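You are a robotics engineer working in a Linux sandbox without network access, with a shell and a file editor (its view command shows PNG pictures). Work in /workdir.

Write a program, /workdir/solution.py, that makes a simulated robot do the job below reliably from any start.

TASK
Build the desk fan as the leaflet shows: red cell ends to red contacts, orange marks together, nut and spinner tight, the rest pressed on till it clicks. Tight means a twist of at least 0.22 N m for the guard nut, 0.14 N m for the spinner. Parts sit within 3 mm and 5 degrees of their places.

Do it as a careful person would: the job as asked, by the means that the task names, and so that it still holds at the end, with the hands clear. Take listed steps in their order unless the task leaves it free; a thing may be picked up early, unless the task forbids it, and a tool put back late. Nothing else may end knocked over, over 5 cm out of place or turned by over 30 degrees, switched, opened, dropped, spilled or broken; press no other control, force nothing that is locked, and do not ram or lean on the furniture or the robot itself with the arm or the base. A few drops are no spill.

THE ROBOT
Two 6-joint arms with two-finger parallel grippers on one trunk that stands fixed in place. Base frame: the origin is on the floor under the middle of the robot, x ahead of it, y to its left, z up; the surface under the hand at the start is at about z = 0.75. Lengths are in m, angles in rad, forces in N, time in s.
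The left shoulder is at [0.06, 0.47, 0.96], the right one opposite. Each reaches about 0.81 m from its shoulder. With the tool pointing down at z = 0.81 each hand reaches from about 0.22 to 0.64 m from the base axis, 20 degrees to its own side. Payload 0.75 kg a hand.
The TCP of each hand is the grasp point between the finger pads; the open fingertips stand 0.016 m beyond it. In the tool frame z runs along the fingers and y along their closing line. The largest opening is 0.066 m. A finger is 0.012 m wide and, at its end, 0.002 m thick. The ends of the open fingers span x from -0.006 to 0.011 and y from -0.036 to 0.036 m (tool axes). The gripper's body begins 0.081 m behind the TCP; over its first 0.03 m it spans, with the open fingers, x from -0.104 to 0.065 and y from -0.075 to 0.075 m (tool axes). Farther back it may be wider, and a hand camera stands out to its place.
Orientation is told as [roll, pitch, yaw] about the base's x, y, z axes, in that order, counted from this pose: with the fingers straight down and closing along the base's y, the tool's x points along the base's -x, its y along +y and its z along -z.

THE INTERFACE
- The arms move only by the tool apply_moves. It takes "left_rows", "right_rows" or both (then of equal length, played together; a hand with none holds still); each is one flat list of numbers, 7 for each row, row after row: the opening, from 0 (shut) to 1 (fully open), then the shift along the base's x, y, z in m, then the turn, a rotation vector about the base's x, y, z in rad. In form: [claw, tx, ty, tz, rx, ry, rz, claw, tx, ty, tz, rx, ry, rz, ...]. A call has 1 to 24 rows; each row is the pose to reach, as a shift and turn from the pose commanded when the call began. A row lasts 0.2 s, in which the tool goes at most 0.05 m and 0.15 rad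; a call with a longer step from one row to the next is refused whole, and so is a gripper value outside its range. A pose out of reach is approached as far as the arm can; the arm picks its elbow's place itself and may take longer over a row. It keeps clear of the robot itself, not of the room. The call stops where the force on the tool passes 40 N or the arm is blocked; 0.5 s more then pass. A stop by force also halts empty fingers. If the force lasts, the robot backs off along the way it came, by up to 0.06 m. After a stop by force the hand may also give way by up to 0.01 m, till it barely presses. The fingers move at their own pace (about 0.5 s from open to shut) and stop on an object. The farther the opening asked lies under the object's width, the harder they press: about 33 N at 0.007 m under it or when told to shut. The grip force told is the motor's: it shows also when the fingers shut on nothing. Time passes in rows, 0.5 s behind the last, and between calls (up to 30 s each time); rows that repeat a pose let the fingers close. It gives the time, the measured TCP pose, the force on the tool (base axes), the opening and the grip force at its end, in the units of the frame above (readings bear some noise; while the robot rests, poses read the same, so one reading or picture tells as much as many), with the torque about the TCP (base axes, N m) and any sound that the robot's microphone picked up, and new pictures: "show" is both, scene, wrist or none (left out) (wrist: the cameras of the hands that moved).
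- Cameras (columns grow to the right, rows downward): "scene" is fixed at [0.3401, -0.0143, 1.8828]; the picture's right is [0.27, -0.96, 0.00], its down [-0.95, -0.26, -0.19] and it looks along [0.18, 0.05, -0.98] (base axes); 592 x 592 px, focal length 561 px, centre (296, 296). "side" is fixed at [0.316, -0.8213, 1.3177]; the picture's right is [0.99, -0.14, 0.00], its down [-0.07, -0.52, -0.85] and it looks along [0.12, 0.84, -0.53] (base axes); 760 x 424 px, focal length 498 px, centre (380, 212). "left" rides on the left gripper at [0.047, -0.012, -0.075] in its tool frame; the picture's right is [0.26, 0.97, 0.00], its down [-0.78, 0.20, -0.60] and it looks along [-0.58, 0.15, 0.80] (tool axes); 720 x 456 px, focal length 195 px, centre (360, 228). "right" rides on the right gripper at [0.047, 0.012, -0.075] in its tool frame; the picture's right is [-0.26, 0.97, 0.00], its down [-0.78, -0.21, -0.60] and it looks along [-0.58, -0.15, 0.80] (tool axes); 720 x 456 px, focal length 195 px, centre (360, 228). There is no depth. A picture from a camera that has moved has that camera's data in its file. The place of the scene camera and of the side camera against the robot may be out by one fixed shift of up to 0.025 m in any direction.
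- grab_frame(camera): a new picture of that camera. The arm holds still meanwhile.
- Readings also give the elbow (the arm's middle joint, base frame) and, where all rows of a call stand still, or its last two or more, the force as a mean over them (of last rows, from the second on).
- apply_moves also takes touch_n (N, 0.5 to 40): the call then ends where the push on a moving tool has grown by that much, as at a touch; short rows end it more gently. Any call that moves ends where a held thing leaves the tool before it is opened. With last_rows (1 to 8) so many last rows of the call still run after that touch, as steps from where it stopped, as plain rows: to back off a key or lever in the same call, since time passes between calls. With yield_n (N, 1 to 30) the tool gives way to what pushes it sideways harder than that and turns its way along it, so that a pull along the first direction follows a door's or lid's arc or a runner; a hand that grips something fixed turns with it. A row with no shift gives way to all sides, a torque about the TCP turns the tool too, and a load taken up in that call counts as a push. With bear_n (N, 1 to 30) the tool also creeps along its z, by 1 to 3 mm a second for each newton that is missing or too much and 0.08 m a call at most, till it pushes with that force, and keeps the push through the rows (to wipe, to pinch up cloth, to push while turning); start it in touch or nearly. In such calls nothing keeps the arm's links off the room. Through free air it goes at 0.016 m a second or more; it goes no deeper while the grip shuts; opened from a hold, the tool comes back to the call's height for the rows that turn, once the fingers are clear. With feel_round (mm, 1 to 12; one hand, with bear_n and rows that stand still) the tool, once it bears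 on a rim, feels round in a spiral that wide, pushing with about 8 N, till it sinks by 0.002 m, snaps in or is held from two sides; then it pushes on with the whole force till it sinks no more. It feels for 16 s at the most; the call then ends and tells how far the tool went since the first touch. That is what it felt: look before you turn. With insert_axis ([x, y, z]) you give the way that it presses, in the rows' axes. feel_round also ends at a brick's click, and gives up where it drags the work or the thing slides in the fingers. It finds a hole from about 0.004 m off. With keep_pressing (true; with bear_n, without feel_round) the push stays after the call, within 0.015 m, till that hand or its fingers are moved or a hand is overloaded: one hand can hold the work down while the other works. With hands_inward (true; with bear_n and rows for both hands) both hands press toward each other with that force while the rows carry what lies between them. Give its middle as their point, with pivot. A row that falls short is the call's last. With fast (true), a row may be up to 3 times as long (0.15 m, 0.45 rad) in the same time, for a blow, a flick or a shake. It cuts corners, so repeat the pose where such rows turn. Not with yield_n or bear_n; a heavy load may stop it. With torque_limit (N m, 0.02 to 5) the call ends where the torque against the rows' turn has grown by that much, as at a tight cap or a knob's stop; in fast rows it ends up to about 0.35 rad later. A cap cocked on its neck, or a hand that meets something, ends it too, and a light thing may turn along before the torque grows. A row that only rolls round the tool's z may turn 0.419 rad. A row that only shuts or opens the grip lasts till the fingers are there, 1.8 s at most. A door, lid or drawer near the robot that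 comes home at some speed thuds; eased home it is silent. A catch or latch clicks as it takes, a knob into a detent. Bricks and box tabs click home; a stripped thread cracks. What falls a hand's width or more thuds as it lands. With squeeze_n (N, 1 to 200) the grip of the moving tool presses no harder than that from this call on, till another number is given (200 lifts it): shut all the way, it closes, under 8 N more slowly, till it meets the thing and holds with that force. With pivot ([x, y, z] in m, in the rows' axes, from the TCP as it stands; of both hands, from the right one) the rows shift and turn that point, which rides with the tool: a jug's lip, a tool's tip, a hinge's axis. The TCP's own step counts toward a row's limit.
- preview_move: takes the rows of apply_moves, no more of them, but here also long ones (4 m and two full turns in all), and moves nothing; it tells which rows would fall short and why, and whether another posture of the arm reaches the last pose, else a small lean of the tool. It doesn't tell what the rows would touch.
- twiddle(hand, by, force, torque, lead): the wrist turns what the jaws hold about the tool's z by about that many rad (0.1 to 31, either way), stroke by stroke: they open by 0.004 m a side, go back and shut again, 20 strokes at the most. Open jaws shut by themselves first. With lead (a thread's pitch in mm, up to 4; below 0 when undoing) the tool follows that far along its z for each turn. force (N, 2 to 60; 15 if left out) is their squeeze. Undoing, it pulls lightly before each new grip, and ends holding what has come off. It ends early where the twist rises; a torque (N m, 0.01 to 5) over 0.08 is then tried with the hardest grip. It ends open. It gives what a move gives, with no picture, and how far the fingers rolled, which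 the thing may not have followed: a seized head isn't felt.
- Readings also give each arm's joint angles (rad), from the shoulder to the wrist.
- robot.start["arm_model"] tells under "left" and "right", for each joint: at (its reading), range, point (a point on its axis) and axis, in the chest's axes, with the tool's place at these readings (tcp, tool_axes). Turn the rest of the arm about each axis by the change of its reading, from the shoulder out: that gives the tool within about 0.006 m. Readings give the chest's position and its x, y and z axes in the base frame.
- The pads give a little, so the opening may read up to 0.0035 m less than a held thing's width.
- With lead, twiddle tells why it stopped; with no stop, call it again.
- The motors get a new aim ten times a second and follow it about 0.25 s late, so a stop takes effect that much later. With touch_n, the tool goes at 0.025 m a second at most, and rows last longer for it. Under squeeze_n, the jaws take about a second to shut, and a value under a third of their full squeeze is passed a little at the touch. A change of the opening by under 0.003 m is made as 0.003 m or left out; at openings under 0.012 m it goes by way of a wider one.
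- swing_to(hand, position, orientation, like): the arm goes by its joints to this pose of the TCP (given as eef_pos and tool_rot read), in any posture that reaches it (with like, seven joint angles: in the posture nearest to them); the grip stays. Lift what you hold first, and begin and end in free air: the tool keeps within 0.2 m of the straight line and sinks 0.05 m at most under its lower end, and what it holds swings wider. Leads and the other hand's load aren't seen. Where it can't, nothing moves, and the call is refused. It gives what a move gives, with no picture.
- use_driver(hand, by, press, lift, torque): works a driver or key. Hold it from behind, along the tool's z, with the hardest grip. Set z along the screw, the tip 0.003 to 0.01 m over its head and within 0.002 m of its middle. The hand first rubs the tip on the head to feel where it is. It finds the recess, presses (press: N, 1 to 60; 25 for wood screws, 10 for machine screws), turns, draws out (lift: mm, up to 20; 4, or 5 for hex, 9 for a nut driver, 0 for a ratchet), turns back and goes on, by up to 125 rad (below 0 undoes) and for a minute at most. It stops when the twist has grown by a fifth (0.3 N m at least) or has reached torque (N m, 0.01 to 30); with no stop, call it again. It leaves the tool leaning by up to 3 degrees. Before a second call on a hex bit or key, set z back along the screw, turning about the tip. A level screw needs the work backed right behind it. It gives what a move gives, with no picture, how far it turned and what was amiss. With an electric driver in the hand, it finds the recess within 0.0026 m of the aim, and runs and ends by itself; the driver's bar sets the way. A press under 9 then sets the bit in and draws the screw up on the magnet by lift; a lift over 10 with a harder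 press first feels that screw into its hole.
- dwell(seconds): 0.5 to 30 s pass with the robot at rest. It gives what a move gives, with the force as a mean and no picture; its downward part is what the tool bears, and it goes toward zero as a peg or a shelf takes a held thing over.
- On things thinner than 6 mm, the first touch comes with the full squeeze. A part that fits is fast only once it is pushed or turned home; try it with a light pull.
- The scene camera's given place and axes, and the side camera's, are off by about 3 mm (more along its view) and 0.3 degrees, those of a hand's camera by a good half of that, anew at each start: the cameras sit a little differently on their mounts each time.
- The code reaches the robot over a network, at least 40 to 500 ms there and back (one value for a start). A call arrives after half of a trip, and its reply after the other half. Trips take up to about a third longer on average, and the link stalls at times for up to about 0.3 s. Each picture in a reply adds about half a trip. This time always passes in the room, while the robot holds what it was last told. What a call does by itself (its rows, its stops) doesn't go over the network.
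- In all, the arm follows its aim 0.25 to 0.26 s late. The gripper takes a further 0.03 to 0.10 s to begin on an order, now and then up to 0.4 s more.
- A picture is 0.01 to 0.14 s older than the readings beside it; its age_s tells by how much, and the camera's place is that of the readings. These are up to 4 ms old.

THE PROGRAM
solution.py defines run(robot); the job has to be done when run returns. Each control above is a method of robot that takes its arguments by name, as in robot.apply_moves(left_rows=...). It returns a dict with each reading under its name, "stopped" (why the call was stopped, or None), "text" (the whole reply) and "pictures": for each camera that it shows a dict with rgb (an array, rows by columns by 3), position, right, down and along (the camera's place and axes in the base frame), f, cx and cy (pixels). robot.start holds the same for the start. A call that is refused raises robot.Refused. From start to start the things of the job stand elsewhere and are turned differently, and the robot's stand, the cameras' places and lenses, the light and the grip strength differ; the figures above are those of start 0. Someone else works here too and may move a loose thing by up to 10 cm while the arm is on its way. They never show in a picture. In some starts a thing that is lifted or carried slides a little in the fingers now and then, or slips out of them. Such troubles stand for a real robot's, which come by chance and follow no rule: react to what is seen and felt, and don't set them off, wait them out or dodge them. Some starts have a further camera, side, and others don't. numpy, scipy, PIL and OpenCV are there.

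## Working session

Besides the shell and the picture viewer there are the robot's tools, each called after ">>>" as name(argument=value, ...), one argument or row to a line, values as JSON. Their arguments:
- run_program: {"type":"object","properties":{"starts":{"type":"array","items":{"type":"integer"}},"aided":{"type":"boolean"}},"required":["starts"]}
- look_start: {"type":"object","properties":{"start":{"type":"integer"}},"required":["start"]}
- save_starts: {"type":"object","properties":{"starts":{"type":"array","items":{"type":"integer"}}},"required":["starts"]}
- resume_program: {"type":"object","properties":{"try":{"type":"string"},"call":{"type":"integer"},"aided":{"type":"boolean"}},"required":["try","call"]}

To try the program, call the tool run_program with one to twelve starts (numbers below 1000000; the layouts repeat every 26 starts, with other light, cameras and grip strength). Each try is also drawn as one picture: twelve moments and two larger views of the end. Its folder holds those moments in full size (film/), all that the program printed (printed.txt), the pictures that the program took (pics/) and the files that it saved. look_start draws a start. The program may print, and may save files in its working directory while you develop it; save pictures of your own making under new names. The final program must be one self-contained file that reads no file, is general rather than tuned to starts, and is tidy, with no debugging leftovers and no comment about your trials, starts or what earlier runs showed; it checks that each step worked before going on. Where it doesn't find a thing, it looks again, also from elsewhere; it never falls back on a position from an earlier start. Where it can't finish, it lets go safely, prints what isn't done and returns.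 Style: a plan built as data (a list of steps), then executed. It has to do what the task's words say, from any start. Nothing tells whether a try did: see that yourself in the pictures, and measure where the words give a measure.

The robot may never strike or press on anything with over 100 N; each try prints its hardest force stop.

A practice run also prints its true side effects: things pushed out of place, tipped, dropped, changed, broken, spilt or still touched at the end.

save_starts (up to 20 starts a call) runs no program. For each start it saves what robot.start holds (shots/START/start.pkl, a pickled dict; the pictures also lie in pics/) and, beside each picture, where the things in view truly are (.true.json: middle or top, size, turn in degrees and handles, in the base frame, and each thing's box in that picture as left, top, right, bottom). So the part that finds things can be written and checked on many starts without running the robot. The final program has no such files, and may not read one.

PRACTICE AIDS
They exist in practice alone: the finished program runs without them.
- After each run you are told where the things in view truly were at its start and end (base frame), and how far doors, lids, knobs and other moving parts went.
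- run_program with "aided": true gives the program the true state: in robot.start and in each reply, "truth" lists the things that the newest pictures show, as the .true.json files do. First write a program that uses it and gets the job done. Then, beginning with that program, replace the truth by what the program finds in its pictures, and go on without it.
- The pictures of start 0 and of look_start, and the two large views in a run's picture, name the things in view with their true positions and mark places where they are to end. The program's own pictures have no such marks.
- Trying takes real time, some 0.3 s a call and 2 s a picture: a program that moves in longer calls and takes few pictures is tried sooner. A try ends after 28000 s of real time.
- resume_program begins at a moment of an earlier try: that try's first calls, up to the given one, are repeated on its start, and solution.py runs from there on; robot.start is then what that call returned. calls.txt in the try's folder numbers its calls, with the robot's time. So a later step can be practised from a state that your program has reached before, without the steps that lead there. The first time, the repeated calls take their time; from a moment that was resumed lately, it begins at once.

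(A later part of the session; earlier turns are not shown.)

>>> run_program(
  starts=[201,202,203,204,205,206,207,208,209,210,211,212],
)

```text
start 201: the program ran to its end; ended at 1073 s after 674 calls; force stops 0; side effects: none; picture: runs/055_start201/film.png
truly, at the start (base frame, m): desk fan base middle [0.343, 0.048, 0.763], turned -71.0 degrees; deep guard middle [0.622, 0.261, 0.772], turned -92.0 degrees; propeller middle [0.756, -0.305, 0.761], turned -134.0 degrees; battery cell middle [0.655, 0.109, 0.759], turned 140.0 degrees; battery cell middle [0.382, 0.3, 0.759], turned -175.0 degrees; base lid middle [0.522, 0.524, 0.763], turned -16.0 degrees; speed wheel middle [0.3, 0.387, 0.759], turned 133.0 degrees; column middle [0.44, -0.19, 0.793], turned 177.0 degrees; motor pod middle [0.613, -0.164, 0.8], turned 113.0 degrees; guard nut middle [0.523, -0.247, 0.758], turned -169.0 degrees; spinner middle [0.315, -0.103, 0.758], turned -19.0 degrees; domed guard middle [0.561, -0.016, 0.771], turned -6.0 degrees; hub cap middle [0.485, 0.115, 0.759], turned 171.0 degrees; cell rest middle [0.463, 0.24, 0.754], turned -90.0 degrees; cell rest middle [0.463, 0.345, 0.754], turned -90.0 degrees
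truly, at the end (base frame, m): desk fan base middle [0.3, -0.024, 0.763], turned 8.0 degrees; deep guard middle [0.3, -0.022, 0.895], turned 163.0 degrees; propeller middle [0.301, -0.024, 0.907], turned -118.0 degrees; battery cell middle [0.305, -0.06, 0.764], turned 7.0 degrees; battery cell middle [0.294, 0.015, 0.764], turned 8.0 degrees; base lid middle [0.3, -0.024, 0.783], turned 8.0 degrees; speed wheel middle [0.345, -0.017, 0.79], turned 67.0 degrees; column middle [0.299, -0.023, 0.798], turned 169.0 degrees; motor pod middle [0.299, -0.023, 0.88], turned 114.0 degrees; guard nut middle [0.299, -0.023, 0.884], turned -178.0 degrees; spinner middle [0.299, -0.023, 0.928], turned -70.0 degrees; domed guard middle [0.3, -0.022, 0.933], turned 7.0 degrees; hub cap middle [0.3, -0.022, 0.956], turned 144.0 degrees
lid: the lid slipped in the left hand
The fan is built.
calls 674 sim 1072.9 wall 1659 cpu 46

start 202: the program ran to its end; ended at 801 s after 573 calls; force stops 0; side effects: none; picture: runs/055_start202/film.png
truly, at the start (base frame, m): desk fan base middle [0.506, -0.053, 0.763], turned -90.0 degrees; deep guard middle [0.627, 0.132, 0.772], turned -99.0 degrees; propeller middle [0.612, -0.506, 0.761], turned -50.0 degrees; battery cell middle [0.318, -0.159, 0.759], turned 138.0 degrees; battery cell middle [0.311, 0.285, 0.759], turned 138.0 degrees; base lid middle [0.543, 0.35, 0.763], turned -12.0 degrees; speed wheel middle [0.325, 0.183, 0.759], turned -160.0 degrees; column middle [0.445, -0.29, 0.793], turned -130.0 degrees; motor pod middle [0.685, -0.337, 0.8], turned -101.0 degrees; guard nut middle [0.296, -0.366, 0.758], turned -145.0 degrees; spinner middle [0.43, -0.396, 0.758], turned -125.0 degrees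; domed guard middle [0.598, -0.215, 0.771], turned -90.0 degrees; hub cap middle [0.415, 0.274, 0.759], turned 156.0 degrees; cell rest middle [0.463, 0.09, 0.754], turned -90.0 degrees; cell rest middle [0.463, 0.195, 0.754], turned -90.0 degrees
truly, at the end (base frame, m): desk fan base middle [0.299, -0.046, 0.763], turned -9.0 degrees; deep guard middle [0.299, -0.045, 0.895], turned -89.0 degrees; propeller middle [0.299, -0.042, 0.907], turned 7.0 degrees; battery cell middle [0.293, -0.082, 0.764], turned -9.0 degrees; battery cell middle [0.305, -0.007, 0.764], turned -9.0 degrees; base lid middle [0.299, -0.046, 0.783], turned -10.0 degrees; speed wheel middle [0.344, -0.053, 0.79], turned 146.0 degrees; column middle [0.299, -0.045, 0.798], turned -132.0 degrees; motor pod middle [0.299, -0.045, 0.88], turned -87.0 degrees; guard nut middle [0.299, -0.045, 0.884], turned -147.0 degrees; spinner middle [0.299, -0.045, 0.928], turned -97.0 degrees; domed guard middle [0.299, -0.045, 0.933], turned -55.0 degrees; hub cap middle [0.299, -0.045, 0.957], turned 161.0 degrees
The fan is built.
calls 573 sim 801.2 wall 1363 cpu 39

start 203: the program ran to its end; ended at 957 s after 598 calls; force stops 0; side effects: none; picture: runs/055_start203/film.png
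truly, at the start (base frame, m): desk fan base middle [0.528, 0.001, 0.763], turned -88.0 degrees; deep guard middle [0.582, 0.189, 0.772], turned -100.0 degrees; propeller middle [0.63, -0.396, 0.761], turned 103.0 degrees; battery cell middle [0.31, 0.141, 0.759], turned 105.0 degrees; battery cell middle [0.374, -0.024, 0.759], turned 124.0 degrees; base lid middle [0.729, 0.4, 0.763], turned -10.0 degrees; speed wheel middle [0.35, 0.236, 0.759], turned 23.0 degrees; column middle [0.39, -0.176, 0.793], turned 69.0 degrees; motor pod middle [0.288, -0.373, 0.8], turned -65.0 degrees; guard nut middle [0.499, -0.27, 0.758], turned -172.0 degrees; spinner middle [0.434, -0.387, 0.758], turned 180.0 degrees; domed guard middle [0.622, -0.17, 0.771], turned -87.0 degrees; hub cap middle [0.503, 0.354, 0.759], turned -59.0 degrees; cell rest middle [0.463, 0.245, 0.754], turned -90.0 degrees; cell rest middle [0.463, 0.14, 0.754], turned -90.0 degrees
truly, at the end (base frame, m): desk fan base middle [0.305, -0.042, 0.763], turned 153.0 degrees; deep guard middle [0.305, -0.043, 0.895], turned -168.0 degrees; propeller middle [0.302, -0.044, 0.907], turned 135.0 degrees; battery cell middle [0.287, -0.077, 0.764], turned 153.0 degrees; battery cell middle [0.322, -0.009, 0.764], turned 153.0 degrees; base lid middle [0.305, -0.041, 0.784], turned 154.0 degrees; speed wheel middle [0.263, -0.022, 0.791], turned -50.0 degrees; column middle [0.304, -0.043, 0.798], turned 41.0 degrees; motor pod middle [0.304, -0.043, 0.88], turned -71.0 degrees; guard nut middle [0.304, -0.043, 0.884], turned 157.0 degrees; spinner middle [0.304, -0.043, 0.928], turned -156.0 degrees; domed guard middle [0.305, -0.043, 0.933], turned -57.0 degrees; hub cap middle [0.305, -0.043, 0.956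], turned -123.0 degrees
The fan is built.
calls 598 sim 956.5 wall 1493 cpu 41

start 204: the program ran to its end; ended at 697 s after 472 calls; force stops 0; side effects: none; picture: runs/055_start204/film.png
truly, at the start (base frame, m): desk fan base middle [0.58, -0.045, 0.763], turned -92.0 degrees; deep guard middle [0.664, 0.192, 0.772], turned 85.0 degrees; propeller middle [0.741, -0.377, 0.761], turned 2.0 degrees; battery cell middle [0.415, 0.018, 0.759], turned -140.0 degrees; battery cell middle [0.294, 0.173, 0.759], turned -162.0 degrees; base lid middle [0.666, 0.396, 0.763], turned -88.0 degrees; speed wheel middle [0.406, 0.107, 0.759], turned 83.0 degrees; column middle [0.735, -0.12, 0.793], turned 50.0 degrees; motor pod middle [0.425, -0.196, 0.8], turned -151.0 degrees; guard nut middle [0.544, -0.427, 0.758], turned -46.0 degrees; spinner middle [0.428, -0.478, 0.758], turned -63.0 degrees; domed guard middle [0.556, -0.23, 0.771], turned 180.0 degrees; hub cap middle [0.493, 0.436, 0.759], turned 135.0 degrees; cell rest middle [0.513, 0.09, 0.754], turned -90.0 degrees; cell rest middle [0.513, 0.195, 0.754], turned -90.0 degrees
truly, at the end (base frame, m): desk fan base middle [0.328, -0.024, 0.763], turned 157.0 degrees; deep guard middle [0.328, -0.025, 0.895], turned -4.0 degrees; propeller middle [0.325, -0.024, 0.907], turned 59.0 degrees; battery cell middle [0.342, 0.01, 0.764], turned 157.0 degrees; battery cell middle [0.312, -0.06, 0.764], turned 157.0 degrees; base lid middle [0.328, -0.024, 0.783], turned 157.0 degrees; speed wheel middle [0.285, -0.007, 0.79], turned 88.0 degrees; column middle [0.327, -0.025, 0.798], turned 130.0 degrees; motor pod middle [0.327, -0.025, 0.88], turned -157.0 degrees; guard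 nut middle [0.327, -0.025, 0.884], turned -42.0 degrees; spinner middle [0.474, -0.543, 0.758], turned -65.0 degrees; domed guard middle [0.556, -0.23, 0.771], turned 180.0 degrees; hub cap middle [0.493, 0.436, 0.759], turned 135.0 degrees
spinner: the fingers missed the spinner
Not done: spinner, domed guard, hub cap
y", line 416, in paint
    if not self.paints:
           ^^^^^^^^^^^
AttributeError: 'View' object has no attribute 'paints'. Did you mean: 'paint'?

calls 472 sim 696.3 wall 1068 cpu 35

start 205: the program ran to its end; ended at 369 s after 203 calls; force stops 0; side effects: none; picture: runs/055_start205/film.png
truly, at the start (base frame, m): desk fan base middle [0.486, -0.058, 0.763], turned -93.0 degrees; deep guard middle [0.586, 0.122, 0.772], turned -90.0 degrees; propeller middle [0.629, -0.502, 0.761], turned -129.0 degrees; battery cell middle [0.497, 0.341, 0.759], turned -24.0 degrees; battery cell middle [0.304, 0.15, 0.759], turned 70.0 degrees; base lid middle [0.739, 0.32, 0.763], turned -34.0 degrees; speed wheel middle [0.392, 0.217, 0.759], turned 16.0 degrees; column middle [0.329, -0.01, 0.793], turned 87.0 degrees; motor pod middle [0.375, -0.471, 0.8], turned 172.0 degrees; guard nut middle [0.358, -0.142, 0.758], turned 92.0 degrees; spinner middle [0.452, -0.244, 0.758], turned -142.0 degrees; domed guard middle [0.582, -0.284, 0.771], turned 83.0 degrees; hub cap middle [0.361, 0.384, 0.759], turned 102.0 degrees; cell rest middle [0.463, 0.195, 0.754], turned -90.0 degrees; cell rest middle [0.463, 0.09, 0.754], turned -90.0 degrees
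truly, at the end (base frame, m): desk fan base middle [0.304, -0.019, 0.763], turned -49.0 degrees; deep guard middle [0.586, 0.122, 0.772], turned -90.0 degrees; propeller middle [0.629, -0.502, 0.761], turned -129.0 degrees; battery cell middle [0.334, 0.007, 0.764], turned -50.0 degrees; battery cell middle [0.276, -0.043, 0.764], turned -50.0 degrees; base lid middle [0.304, -0.019, 0.783], turned -47.0 degrees; speed wheel middle [0.419, 0.276, 0.759], turned 36.0 degrees; column middle [0.313, -0.247, 0.793], turned 70.0 degrees; motor pod middle [0.375, -0.471, 0.8], turned 172.0 degrees; guard nut middle [0.413, -0.172, 0.758], turned 74.0 degrees; spinner middle [0.452, -0.244, 0.758], turned -142.0 degrees; domed guard middle [0.582, -0.284, 0.771], turned 83.0 degrees; hub cap middle [0.361, 0.384, 0.759], turned 102.0 degrees
speed wheel: the speed wheel is not where it was
Not done: speed wheel, column, motor pod, deep guard, guard nut, propeller, spinner, domed guard, hub cap
y", line 416, in paint
    if not self.paints:
           ^^^^^^^^^^^
AttributeError: 'View' object has no attribute 'paints'. Did you mean: 'paint'?

calls 203 sim 368.1 wall 533 cpu 21

start 206: the program ran to its end; ended at 971 s after 627 calls; force stops 0; side effects: none; picture: runs/055_start206/film.png
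truly, at the start (base frame, m): desk fan base middle [0.464, -0.05, 0.763], turned -90.0 degrees; deep guard middle [0.545, 0.115, 0.772], turned -90.0 degrees; propeller middle [0.636, -0.406, 0.761], turned 97.0 degrees; battery cell middle [0.289, 0.067, 0.759], turned -170.0 degrees; battery cell middle [0.328, -0.128, 0.759], turned -40.0 degrees; base lid middle [0.553, 0.359, 0.763], turned 19.0 degrees; speed wheel middle [0.291, 0.345, 0.759], turned 29.0 degrees; column middle [0.424, -0.418, 0.793], turned -81.0 degrees; motor pod middle [0.378, -0.238, 0.8], turned 15.0 degrees; guard nut middle [0.479, -0.331, 0.758], turned 93.0 degrees; spinner middle [0.471, -0.515, 0.758], turned 168.0 degrees; domed guard middle [0.597, -0.225, 0.771], turned -85.0 degrees; hub cap middle [0.478, 0.227, 0.759], turned 143.0 degrees; cell rest middle [0.413, 0.195, 0.754], turned -90.0 degrees; cell rest middle [0.413, 0.09, 0.754], turned -90.0 degrees
truly, at the end (base frame, m): desk fan base middle [0.302, -0.019, 0.763], turned -157.0 degrees; deep guard middle [0.302, -0.02, 0.895], turned -163.0 degrees; propeller middle [0.301, -0.022, 0.907], turned 153.0 degrees; battery cell middle [0.317, -0.055, 0.764], turned -158.0 degrees; base lid middle [0.302, -0.019, 0.783], turned -156.0 degrees; speed wheel middle [0.26, -0.039, 0.79], turned -7.0 degrees; column middle [0.302, -0.02, 0.798], turned -44.0 degrees; motor pod middle [0.302, -0.02, 0.88], turned 26.0 degrees; guard nut middle [0.302, -0.02, 0.884], turned 104.0 degrees; spinner middle [0.302, -0.02, 0.928], turned -144.0 degrees; domed guard middle [0.302, -0.02, 0.933], turned -52.0 degrees; hub cap middle [0.302, -0.02, 0.956], turned 109.0 degrees; cell rest middle [0.413, 0.195, 0.754],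 turned -90.0 degrees
The fan is built.
calls 627 sim 971.2 wall 1588 cpu 42

start 207: the program ran to its end; ended at 1038 s after 627 calls; force stops 0; side effects: none; picture: runs/055_start207/film.png
truly, at the start (base frame, m): desk fan base middle [0.517, 0.049, 0.763], turned -89.0 degrees; deep guard middle [0.579, 0.211, 0.772], turned -90.0 degrees; propeller middle [0.67, -0.354, 0.761], turned -30.0 degrees; battery cell middle [0.318, 0.218, 0.759], turned -15.0 degrees; battery cell middle [0.431, 0.427, 0.759], turned -32.0 degrees; base lid middle [0.593, 0.387, 0.763], turned -80.0 degrees; speed wheel middle [0.505, 0.528, 0.759], turned 129.0 degrees; column middle [0.363, 0.038, 0.793], turned 80.0 degrees; motor pod middle [0.352, 0.147, 0.8], turned 107.0 degrees; guard nut middle [0.38, -0.165, 0.758], turned -151.0 degrees; spinner middle [0.42, -0.31, 0.758], turned 174.0 degrees; domed guard middle [0.627, -0.151, 0.771], turned -100.0 degrees; hub cap middle [0.397, 0.337, 0.759], turned -53.0 degrees; cell rest middle [0.463, 0.295, 0.754], turned -90.0 degrees; cell rest middle [0.463, 0.19, 0.754], turned -90.0 degrees
truly, at the end (base frame, m): desk fan base middle [0.304, -0.055, 0.763], turned -154.0 degrees; deep guard middle [0.305, -0.057, 0.895], turned -148.0 degrees; propeller middle [0.306, -0.054, 0.907], turned -31.0 degrees; battery cell middle [0.321, -0.091, 0.764], turned -155.0 degrees; battery cell middle [0.288, -0.022, 0.764], turned -155.0 degrees; base lid middle [0.304, -0.055, 0.783], turned -155.0 degrees; speed wheel middle [0.263, -0.076, 0.79], turned -25.0 degrees; column middle [0.304, -0.056, 0.798], turned 0.0 degrees; motor pod middle [0.304, -0.056, 0.88], turned 13.0 degrees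; guard nut middle [0.304, -0.056, 0.884], turned 129.0 degrees; spinner middle [0.304, -0.056, 0.928], turned 168.0 degrees; domed guard middle [0.305, -0.057, 0.933], turned -70.0 degrees; hub cap middle [0.305, -0.057, 0.957], turned -25.0 degrees
The fan is built.
calls 627 sim 1037.8 wall 1606 cpu 44

start 208: the program ran to its end; ended at 646 s after 358 calls; force stops 0; side effects: none; picture: runs/055_start208/film.png
truly, at the start (base frame, m): desk fan base middle [0.564, 0.05, 0.763], turned -90.0 degrees; deep guard middle [0.651, 0.242, 0.772], turned -178.0 degrees; propeller middle [0.572, -0.34, 0.761], turned 130.0 degrees; battery cell middle [0.441, 0.104, 0.759], turned 8.0 degrees; battery cell middle [0.462, 0.491, 0.759], turned 132.0 degrees; base lid middle [0.722, 0.431, 0.763], turned -112.0 degrees; speed wheel middle [0.421, 0.296, 0.759], turned 41.0 degrees; column middle [0.459, -0.015, 0.793], turned 161.0 degrees; motor pod middle [0.467, -0.091, 0.8], turned -134.0 degrees; guard nut middle [0.381, -0.283, 0.758], turned 36.0 degrees; spinner middle [0.399, -0.211, 0.758], turned -51.0 degrees; domed guard middle [0.678, -0.115, 0.771], turned -88.0 degrees; hub cap middle [0.298, 0.277, 0.759], turned -157.0 degrees; cell rest middle [0.513, 0.295, 0.754], turned -90.0 degrees; cell rest middle [0.513, 0.19, 0.754], turned -90.0 degrees
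truly, at the end (base frame, m): desk fan base middle [0.333, -0.009, 0.763], turned -173.0 degrees; deep guard middle [0.333, -0.01, 0.895], turned -171.0 degrees; propeller middle [0.572, -0.34, 0.761], turned 130.0 degrees; battery cell middle [0.338, -0.048, 0.764], turned -172.0 degrees; battery cell middle [0.328, 0.027, 0.764], turned -173.0 degrees; base lid middle [0.333, -0.009, 0.783], turned -173.0 degrees; speed wheel middle [0.287, -0.016, 0.79], turned 69.0 degrees; column middle [0.333, -0.01, 0.798], turned 171.0 degrees; motor pod middle [0.333, -0.01, 0.88], turned -107.0 degrees; guard nut middle [0.488, -0.18, 0.758], turned 35.0 degrees; spinner middle [0.399, -0.211, 0.758], turned -51.0 degrees; domed guard middle [0.678, -0.115, 0.771], turned -88.0 degrees; hub cap middle [0.298, 0.277, 0.759], turned -157.0 degrees
guard nut: the guard nut does not go on
Not done: guard nut, propeller, spinner, domed guard, hub cap
y", line 416, in paint
    if not self.paints:
           ^^^^^^^^^^^
AttributeError: 'View' object has no attribute 'paints'. Did you mean: 'paint'?

calls 358 sim 645.2 wall 932 cpu 30

start 209: the program ran to its end; ended at 1012 s after 635 calls; force stops 0; side effects: none; picture: runs/055_start209/film.png
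truly, at the start (base frame, m): desk fan base middle [0.514, 0.0, 0.763], turned -90.0 degrees; deep guard middle [0.595, 0.165, 0.772], turned -90.0 degrees; propeller middle [0.504, -0.384, 0.761], turned -137.0 degrees; battery cell middle [0.331, 0.453, 0.759], turned -22.0 degrees; battery cell middle [0.567, 0.37, 0.759], turned -172.0 degrees; base lid middle [0.711, 0.365, 0.763], turned 158.0 degrees; speed wheel middle [0.271, 0.135, 0.759], turned -81.0 degrees; column middle [0.455, -0.134, 0.793], turned -145.0 degrees; motor pod middle [0.307, -0.257, 0.8], turned -8.0 degrees; guard nut middle [0.432, -0.237, 0.758], turned -151.0 degrees; spinner middle [0.348, -0.006, 0.758], turned -160.0 degrees; domed guard middle [0.583, -0.184, 0.771], turned -104.0 degrees; hub cap middle [0.57, 0.289, 0.759], turned -153.0 degrees; cell rest middle [0.463, 0.245, 0.754], turned -90.0 degrees; cell rest middle [0.463, 0.14, 0.754], turned -90.0 degrees
truly, at the end (base frame, m): desk fan base middle [0.301, -0.024, 0.763], turned -175.0 degrees; deep guard middle [0.301, -0.025, 0.895], turned -105.0 degrees; propeller middle [0.304, -0.026, 0.907], turned -96.0 degrees; battery cell middle [0.298, 0.012, 0.764], turned -175.0 degrees; battery cell middle [0.305, -0.064, 0.764], turned -175.0 degrees; base lid middle [0.301, -0.024, 0.783], turned -175.0 degrees; speed wheel middle [0.256, -0.03, 0.79], turned -105.0 degrees; column middle [0.301, -0.026, 0.798], turned -142.0 degrees; motor pod middle [0.301, -0.026, 0.88], turned -4.0 degrees; guard nut middle [0.301, -0.026, 0.884], turned -158.0 degrees; spinner middle [0.301, -0.026, 0.928], turned -178.0 degrees; domed guard middle [0.301, -0.025, 0.933], turned -73.0 degrees; hub cap middle [0.301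, -0.025, 0.956], turned 153.0 degrees
lid: the lid sits badly in the fingers
The fan is built.
calls 635 sim 1011.4 wall 1561 cpu 43

start 210: the program ran to its end; ended at 1207 s after 634 calls; force stops 0; side effects: none; picture: runs/055_start210/film.png
truly, at the start (base frame, m): desk fan base middle [0.493, -0.052, 0.763], turned -90.0 degrees; deep guard middle [0.605, 0.138, 0.772], turned -56.0 degrees; propeller middle [0.486, -0.469, 0.761], turned -160.0 degrees; battery cell middle [0.441, -0.182, 0.759], turned 135.0 degrees; battery cell middle [0.343, 0.151, 0.759], turned 78.0 degrees; base lid middle [0.668, 0.338, 0.763], turned -175.0 degrees; speed wheel middle [0.406, 0.392, 0.759], turned -95.0 degrees; column middle [0.488, -0.272, 0.793], turned 24.0 degrees; motor pod middle [0.33, -0.183, 0.8], turned 52.0 degrees; guard nut middle [0.318, -0.305, 0.758], turned 127.0 degrees; spinner middle [0.369, -0.001, 0.758], turned 158.0 degrees; domed guard middle [0.612, -0.224, 0.771], turned -92.0 degrees; hub cap middle [0.409, 0.155, 0.759], turned -16.0 degrees; cell rest middle [0.463, 0.09, 0.754], turned -90.0 degrees; cell rest middle [0.463, 0.195, 0.754], turned -90.0 degrees
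truly, at the end (base frame, m): desk fan base middle [0.307, -0.039, 0.763], turned 23.0 degrees; deep guard middle [0.307, -0.038, 0.895], turned -66.0 degrees; propeller middle [0.309, -0.037, 0.907], turned -59.0 degrees; battery cell middle [0.321, -0.073, 0.764], turned 23.0 degrees; battery cell middle [0.292, -0.003, 0.764], turned 23.0 degrees; base lid middle [0.307, -0.039, 0.783], turned 23.0 degrees; speed wheel middle [0.349, -0.02, 0.79], turned 172.0 degrees; column middle [0.306, -0.038, 0.798], turned 21.0 degrees; motor pod middle [0.306, -0.038, 0.88], turned 42.0 degrees; guard nut middle [0.306, -0.038, 0.884], turned 117.0 degrees; spinner middle [0.306, -0.038, 0.928], turned 141.0 degrees; domed guard middle [0.307, -0.038, 0.933], turned -55.0 degrees; hub cap middle [0.307, -0.038, 0.956], turned -31.0 degrees
propeller: the propeller is not where it was
The fan is built.
calls 634 sim 1206.9 wall 1756 cpu 45

start 211: the program ran to its end; ended at 876 s after 617 calls; force stops 0; side effects: none; picture: runs/055_start211/film.png
truly, at the start (base frame, m): desk fan base middle [0.43, -0.07, 0.763], turned -167.0 degrees; deep guard middle [0.652, 0.134, 0.772], turned 76.0 degrees; propeller middle [0.714, -0.439, 0.761], turned 16.0 degrees; battery cell middle [0.444, 0.339, 0.759], turned -28.0 degrees; battery cell middle [0.47, 0.062, 0.759], turned 136.0 degrees; base lid middle [0.608, 0.392, 0.763], turned -51.0 degrees; speed wheel middle [0.312, 0.083, 0.759], turned -171.0 degrees; column middle [0.476, -0.189, 0.793], turned -166.0 degrees; motor pod middle [0.597, -0.026, 0.8], turned -157.0 degrees; guard nut middle [0.494, -0.397, 0.758], turned -42.0 degrees; spinner middle [0.38, -0.194, 0.758],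 turned -146.0 degrees; domed guard middle [0.623, -0.252, 0.771], turned 105.0 degrees; hub cap middle [0.416, 0.401, 0.759], turned 63.0 degrees; cell rest middle [0.513, 0.195, 0.754], turned -90.0 degrees; cell rest middle [0.513, 0.09, 0.754], turned -90.0 degrees
truly, at the end (base frame, m): desk fan base middle [0.306, -0.028, 0.763], turned 161.0 degrees; deep guard middle [0.305, -0.029, 0.895], turned -10.0 degrees; propeller middle [0.303, -0.028, 0.907], turned 54.0 degrees; battery cell middle [0.318, 0.007, 0.764], turned 161.0 degrees; battery cell middle [0.293, -0.065, 0.764], turned 160.0 degrees; base lid middle [0.306, -0.028, 0.783], turned 161.0 degrees; speed wheel middle [0.262, -0.014, 0.79], turned -153.0 degrees; column middle [0.305, -0.029, 0.798], turned -168.0 degrees; motor pod middle [0.305, -0.029, 0.88], turned 118.0 degrees; guard nut middle [0.305, -0.029, 0.884], turned -25.0 degrees; spinner middle [0.305, -0.029, 0.928], turned -143.0 degrees; domed guard middle [0.305, -0.029, 0.933], turned 142.0 degrees; hub cap middle [0.305, -0.029, 0.956], turned 40.0 degrees
The fan is built.
calls 617 sim 875.6 wall 1420 cpu 40

start 212: the program ran to its end; ended at 974 s after 662 calls; force stops 0; side effects: none; picture: runs/055_start212/film.png
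truly, at the start (base frame, m): desk fan base middle [0.52, -0.004, 0.763], turned -90.0 degrees; deep guard middle [0.6, 0.163, 0.772], turned -89.0 degrees; propeller middle [0.533, -0.34, 0.761], turned 90.0 degrees; battery cell middle [0.398, 0.065, 0.759], turned -172.0 degrees; battery cell middle [0.374, 0.408, 0.759], turned 137.0 degrees; base lid middle [0.574, 0.336, 0.763], turned -89.0 degrees; speed wheel middle [0.378, 0.239, 0.759], turned 35.0 degrees; column middle [0.649, 0.011, 0.793], turned -94.0 degrees; motor pod middle [0.544, -0.46, 0.8], turned -118.0 degrees; guard nut middle [0.304, -0.17, 0.758], turned -154.0 degrees; spinner middle [0.386, -0.184, 0.758], turned 161.0 degrees; domed guard middle [0.602, -0.167, 0.771], turned -92.0 degrees; hub cap middle [0.523, 0.481, 0.759], turned -180.0 degrees; cell rest middle [0.463, 0.245, 0.754], turned -90.0 degrees; cell rest middle [0.463, 0.14, 0.754], turned -90.0 degrees
truly, at the end (base frame, m): desk fan base middle [0.33, -0.035, 0.763], turned 146.0 degrees; deep guard middle [0.329, -0.036, 0.895], turned -101.0 degrees; propeller middle [0.327, -0.037, 0.907], turned 114.0 degrees; battery cell middle [0.307, -0.068, 0.764], turned 146.0 degrees; battery cell middle [0.35, -0.005, 0.764], turned 145.0 degrees; base lid middle [0.33, -0.035, 0.783], turned 145.0 degrees; speed wheel middle [0.291, -0.01, 0.79], turned -50.0 degrees; column middle [0.329, -0.036, 0.798], turned -79.0 degrees; motor pod middle [0.329, -0.036, 0.88], turned -109.0 degrees; guard nut middle [0.329, -0.036, 0.884], turned 170.0 degrees; spinner middle [0.329, -0.036, 0.928], turned 175.0 degrees; domed guard middle [0.329, -0.036, 0.933], turned -70.0 degrees; hub cap middle [0.329, -0.036, 0.956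], turned 129.0 degrees
The fan is built.
calls 662 sim 973.8 wall 1516 cpu 44
```

```bash
cd /workdir && grep -n "paints" src/*.py dev/z*.py; tail -40 runs/055_start205/printed.txt; cat src/c_view.py
```

```text
src/c_view.py:14:        self.fields, self.paints = {}, {}
src/c_view.py:68:        if not self.paints:
src/c_view.py:71:            self.paints = {
src/c_view.py:78:            self.paints["any"] = np.minimum(sum(self.paints[colour] for colour in ("blue", "pale", "lime", "red")), 1)
src/c_view.py:79:        return self.paints[name]
speed wheel: the speed wheel is not where it was
Not done: speed wheel, column, motor pod, deep guard, guard nut, propeller, spinner, domed guard, hub cap
y", line 416, in paint
    if not self.paints:
           ^^^^^^^^^^^
AttributeError: 'View' object has no attribute 'paints'. Did you mean: 'paint'?

calls 203 sim 368.1 wall 533 cpu 21
# ---------------------------------------------------------------- pictures

class View:
    """One picture, and the camera (a Body) that took it."""

    def __init__(self, picture, camera):
        self.camera = camera
        self.focal = picture["f"]
        self.centre = np.array([picture["cx"], picture["cy"]]) - 0.5
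        self.image = cv2.GaussianBlur(np.asarray(picture["rgb"], np.float32), (0, 0), 0.6)
        self.open = np.zeros(self.image.shape[:2], np.float32)
        self.open[4:-4, 4:-4] = 1
        self.unexplained = np.ones_like(self.open)
        self.fields, self.paints = {}, {}

    @staticmethod
    def told_pose(picture):
        """Where the robot says that the camera is."""
        left, _, right = np.linalg.svd(np.array([picture["right"], picture["down"], picture["along"]]).T)
        return pose(picture["position"], left @ right)

    def eye(self):
        return self.camera.pose()[:3, 3]

    def project(self, points):
        local = moved(inverse(self.camera.pose()), points)
        return local[..., :2] / np.maximum(local[..., 2:], 2 * MM) * self.focal + self.centre

    def on_level(self, pixels, z):
        """The points at height z that the pixels show."""
        frame = self.camera.pose()
        rays = np.insert((pixels - self.centre) / self.focal, 2, 1, axis=-1) @ frame[:3, :3].T
        return frame[:3, 3] + rays * (z - frame[2, 3]) / rays[..., 2:]

    def flow(self, points):
        """How the points' pixels move with a twist of the points: n x 2 x 6."""
        frame = self.camera.pose()
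        local = moved(inverse(frame), points)
        depth = np.maximum(local[:, 2], 2 * MM)[:, None, None]
        shift = self.focal / depth * (frame[:3, :2].T - local[:, :2, None] / depth * frame[:3, 2])
        return np.concatenate([shift, np.cross(points[:, None], shift)], axis=2)

    def outside(self, clouds):
        """A mask of the pixels that keep clear of the convex hull of each cloud of points."""
        mask = np.ones_like(self.open)
        for points in clouds:
            points = points[moved(inverse(self.camera.pose()), points)[:, 2] > -30 * MM]
            if len(points) > 2:
                hull = cv2.convexHull(np.round(self.project(points)).astype(np.int32))
                cv2.fillConvexPoly(mask, hull, 0)
                cv2.polylines(mask, [hull], True, 0, 7)
        return mask

    def explain(self, parts):
        self.unexplained = self.outside(part.cloud() for part in parts)

    @staticmethod
    def sample(image, pixels):
        grid = np.asarray(pixels, np.float32).reshape(len(pixels), -1, 2)
        values = cv2.remap(image, grid, None, cv2.INTER_LINEAR, borderMode=cv2.BORDER_REPLICATE)
        return values.reshape(np.shape(pixels)[:-1] + image.shape[2:])

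    def shows(self, pixels):
        return self.sample(self.open, pixels) > 0.9

    def paint(self, name):
        """How far each pixel has the named colour, from 0 to 1."""
        if not self.paints:
            light = self.image[..., 1] + 4
            red, blue = (np.log((self.image[..., channel] + 4) / light) for channel in (0, 2))
            self.paints = {
                "green": ramp(red + blue, -0.14, -0.26) * ramp(red - blue, 0.1, 0) * ramp(blue, 0.04, -0.03),
                "blue": ramp(blue, -0.02, 0.07) * ramp(blue - red, 0.1, 0.22) * ramp(light, 45, 75),
                "pale": ramp(np.hypot(red, blue), 0.24, 0.14) * ramp(light, 85, 120),
                "lime": ramp(red - blue, 0.08, 0.2) * ramp(red, 0.1, 0.02) * ramp(light, 80, 120),
                "orange": ramp(red - blue, 0.13, 0.24) * ramp(red, -0.04, 0),
                "red": ramp(red, 0.06, 0.35)}
            self.paints["any"] = np.minimum(sum(self.paints[colour] for colour in ("blue", "pale", "lime", "red")), 1)
        return self.paints[name]

    def glare(self):
        """How far the picture is washed out, from 0 to 1, going by the brightness of the table."""
        weights = self.paint("green") + 1e-6
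        return ramp(np.average(self.image[..., 1], weights=weights), 155, 185)

    def field(self, blur):
        """The picture's edges as vectors at twice their angle, of about equal length for all clear edges."""
        if not self.fields:
            across, down = (cv2.Sobel(self.image, cv2.CV_32F, *order) / 8 for order in ((1, 0), (0, 1)))
            xx, yy, xy = (across ** 2).sum(2), (down ** 2).sum(2), (across * down).sum(2)
            self.fields[0] = np.dstack([xx - yy, 2 * xy]) * (self.open / (xx + yy + 60))[..., None]
        if blur not in self.fields:
            self.fields[blur] = cv2.GaussianBlur(self.fields[0], (0, 0), blur)
        return self.fields[blur]

    def without(self, parts):
        """A copy of the view in which the edges of these parts are rubbed out."""
        other, field = copy.copy(self), self.field(0).copy()
        for outline in outlines_of(self, parts, parts):
            for x, y in np.round(outline.project()[0]).astype(int).tolist():
                cv2.circle(field, (x, y), 2, (0, 0), -1)
        other.fields = {0: field}
        return other

    def edginess(self, pixels, normals, blur):
        """How well edges with these normals fit the picture at these pixels, each from -1 to 1."""
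        values = self.sample(self.field(blur), pixels)
        x, y = normals[..., 0], normals[..., 1]
        return values[..., 0] * np.float32(x * x - y * y) + values[..., 1] * np.float32(2 * x * y)

    def nearest_edges(self, pixels, normals, reach):
        """For each pixel, the way along its normal to the likeliest edge, and that edge's weight."""
        steps = np.arange(-reach - 1, reach + 1.01, 0.5)
        line = pixels[:, None] + normals[:, None] * steps[:, None]
        beside = (normals[:, ::-1] * [1, -1])[:, None]
        colours = sum(self.sample(self.image, line + k * beside) for k in (-1, 0, 1)) / 3
        slope = length(colours[:, 2:] - colours[:, :-2])
        before, at, after, steps = slope[:, :-2], slope[:, 1:-1], slope[:, 2:], steps[2:-2]
        merit = (at > before) * (at >= after) * at / (at + 15) * np.exp(-(steps / reach) ** 2)
        best = np.arange(len(pixels)), merit.argmax(1)
        before, at, after = before[best], at[best], after[best]
        way = steps[best[1]] + 0.25 * np.clip((before - after) / (before - 2 * at + after - 1e-6), -1, 1)
        return way, (merit[best] > 0) * at ** 2 / (at ** 2 + 64) / (1 + (way / (0.4 * reach)) ** 2)


class Outline:
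    """The edges of one part that a view should show."""

    def __init__(self, view, part, others):
        self.view, self.part = view, part
        frame, eye = part.pose(), view.eye()
        pitch = 2.5 * length(eye - frame[:3, 3]) / view.focal
        points, directions = part.shape.edges(moved(inverse(frame), eye), pitch)
        placed = moved(frame, points)
        seen = (abs(view.project(placed) - view.centre) < view.centre + 10).all(1)
        seen[seen] = ~hidden_by(others, placed[seen], eye)
        self.points, self.directions = points[seen], directions[seen]

    def project(self):
        """The edge points' pixels, normals and flow."""
        frame = self.part.pose()
        points = moved(frame, self.points)
        flow = self.view.flow(points)
        along = np.einsum("nij,nj->ni", flow[:, :, :3], self.directions @ frame[:3, :3].T)
        return self.view.project(points), along[:, ::-1] * [1, -1] / (length(along)[:, None] + 1e-12), flow

    def agreement(self):
        """How well the picture bears out each edge point that it shows, about 0 to 1."""
        if not len(self.points):
            return np.zeros(0)
        pixels, normals, _ = self.project()
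        return self.view.edginess(pixels, normals, 0)[self.view.shows(pixels)]

    def match(self, reach):
        """Normal equations for the twist that takes the part onto the picture's edges."""
        pixels, normals, flow = self.project()
        way, weight = self.view.nearest_edges(pixels, normals, reach)
        weight = weight * self.view.shows(pixels)
        rows = np.einsum("ni,nij->nj", normals, flow)
        matrix, vector = rows.T * weight @ rows, rows.T * weight @ way
        doubt = adjoint(self.part.pose()) * spread(0.2, 0.2 * MM / self.part.shape.extent / DEG)
        damping = np.eye(6) + matrix @ doubt @ doubt.T
        return np.linalg.solve(damping, matrix), np.linalg.solve(damping, vector)


def outlines_of(view, parts, among):
    return [Outline(view, part, [other for other in among if other is not part]) for part in parts]


def agreement(outlines):
    """The mean agreement of these outlines, and on how many points it rests."""
    values = np.concatenate([outline.agreement() for outline in outlines])
    return values.sum() / max(len(values), 20), len(values)


def hidden_by(parts, points, eye):
    """Which of the points lie behind one of the parts."""
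    hidden = np.zeros(len(points), bool)
    rays = (points - eye) / length(points - eye)[:, None]
    for part in parts:
        frame = part.pose()
        near = ~hidden & (length(np.cross(rays, frame[:3, 3] - eye)) < part.shape.extent)
        if near.any():
            back = inverse(frame)
            hidden[near] = part.shape.hides(moved(back, points[near]), moved(back, eye))
    return hidden
```

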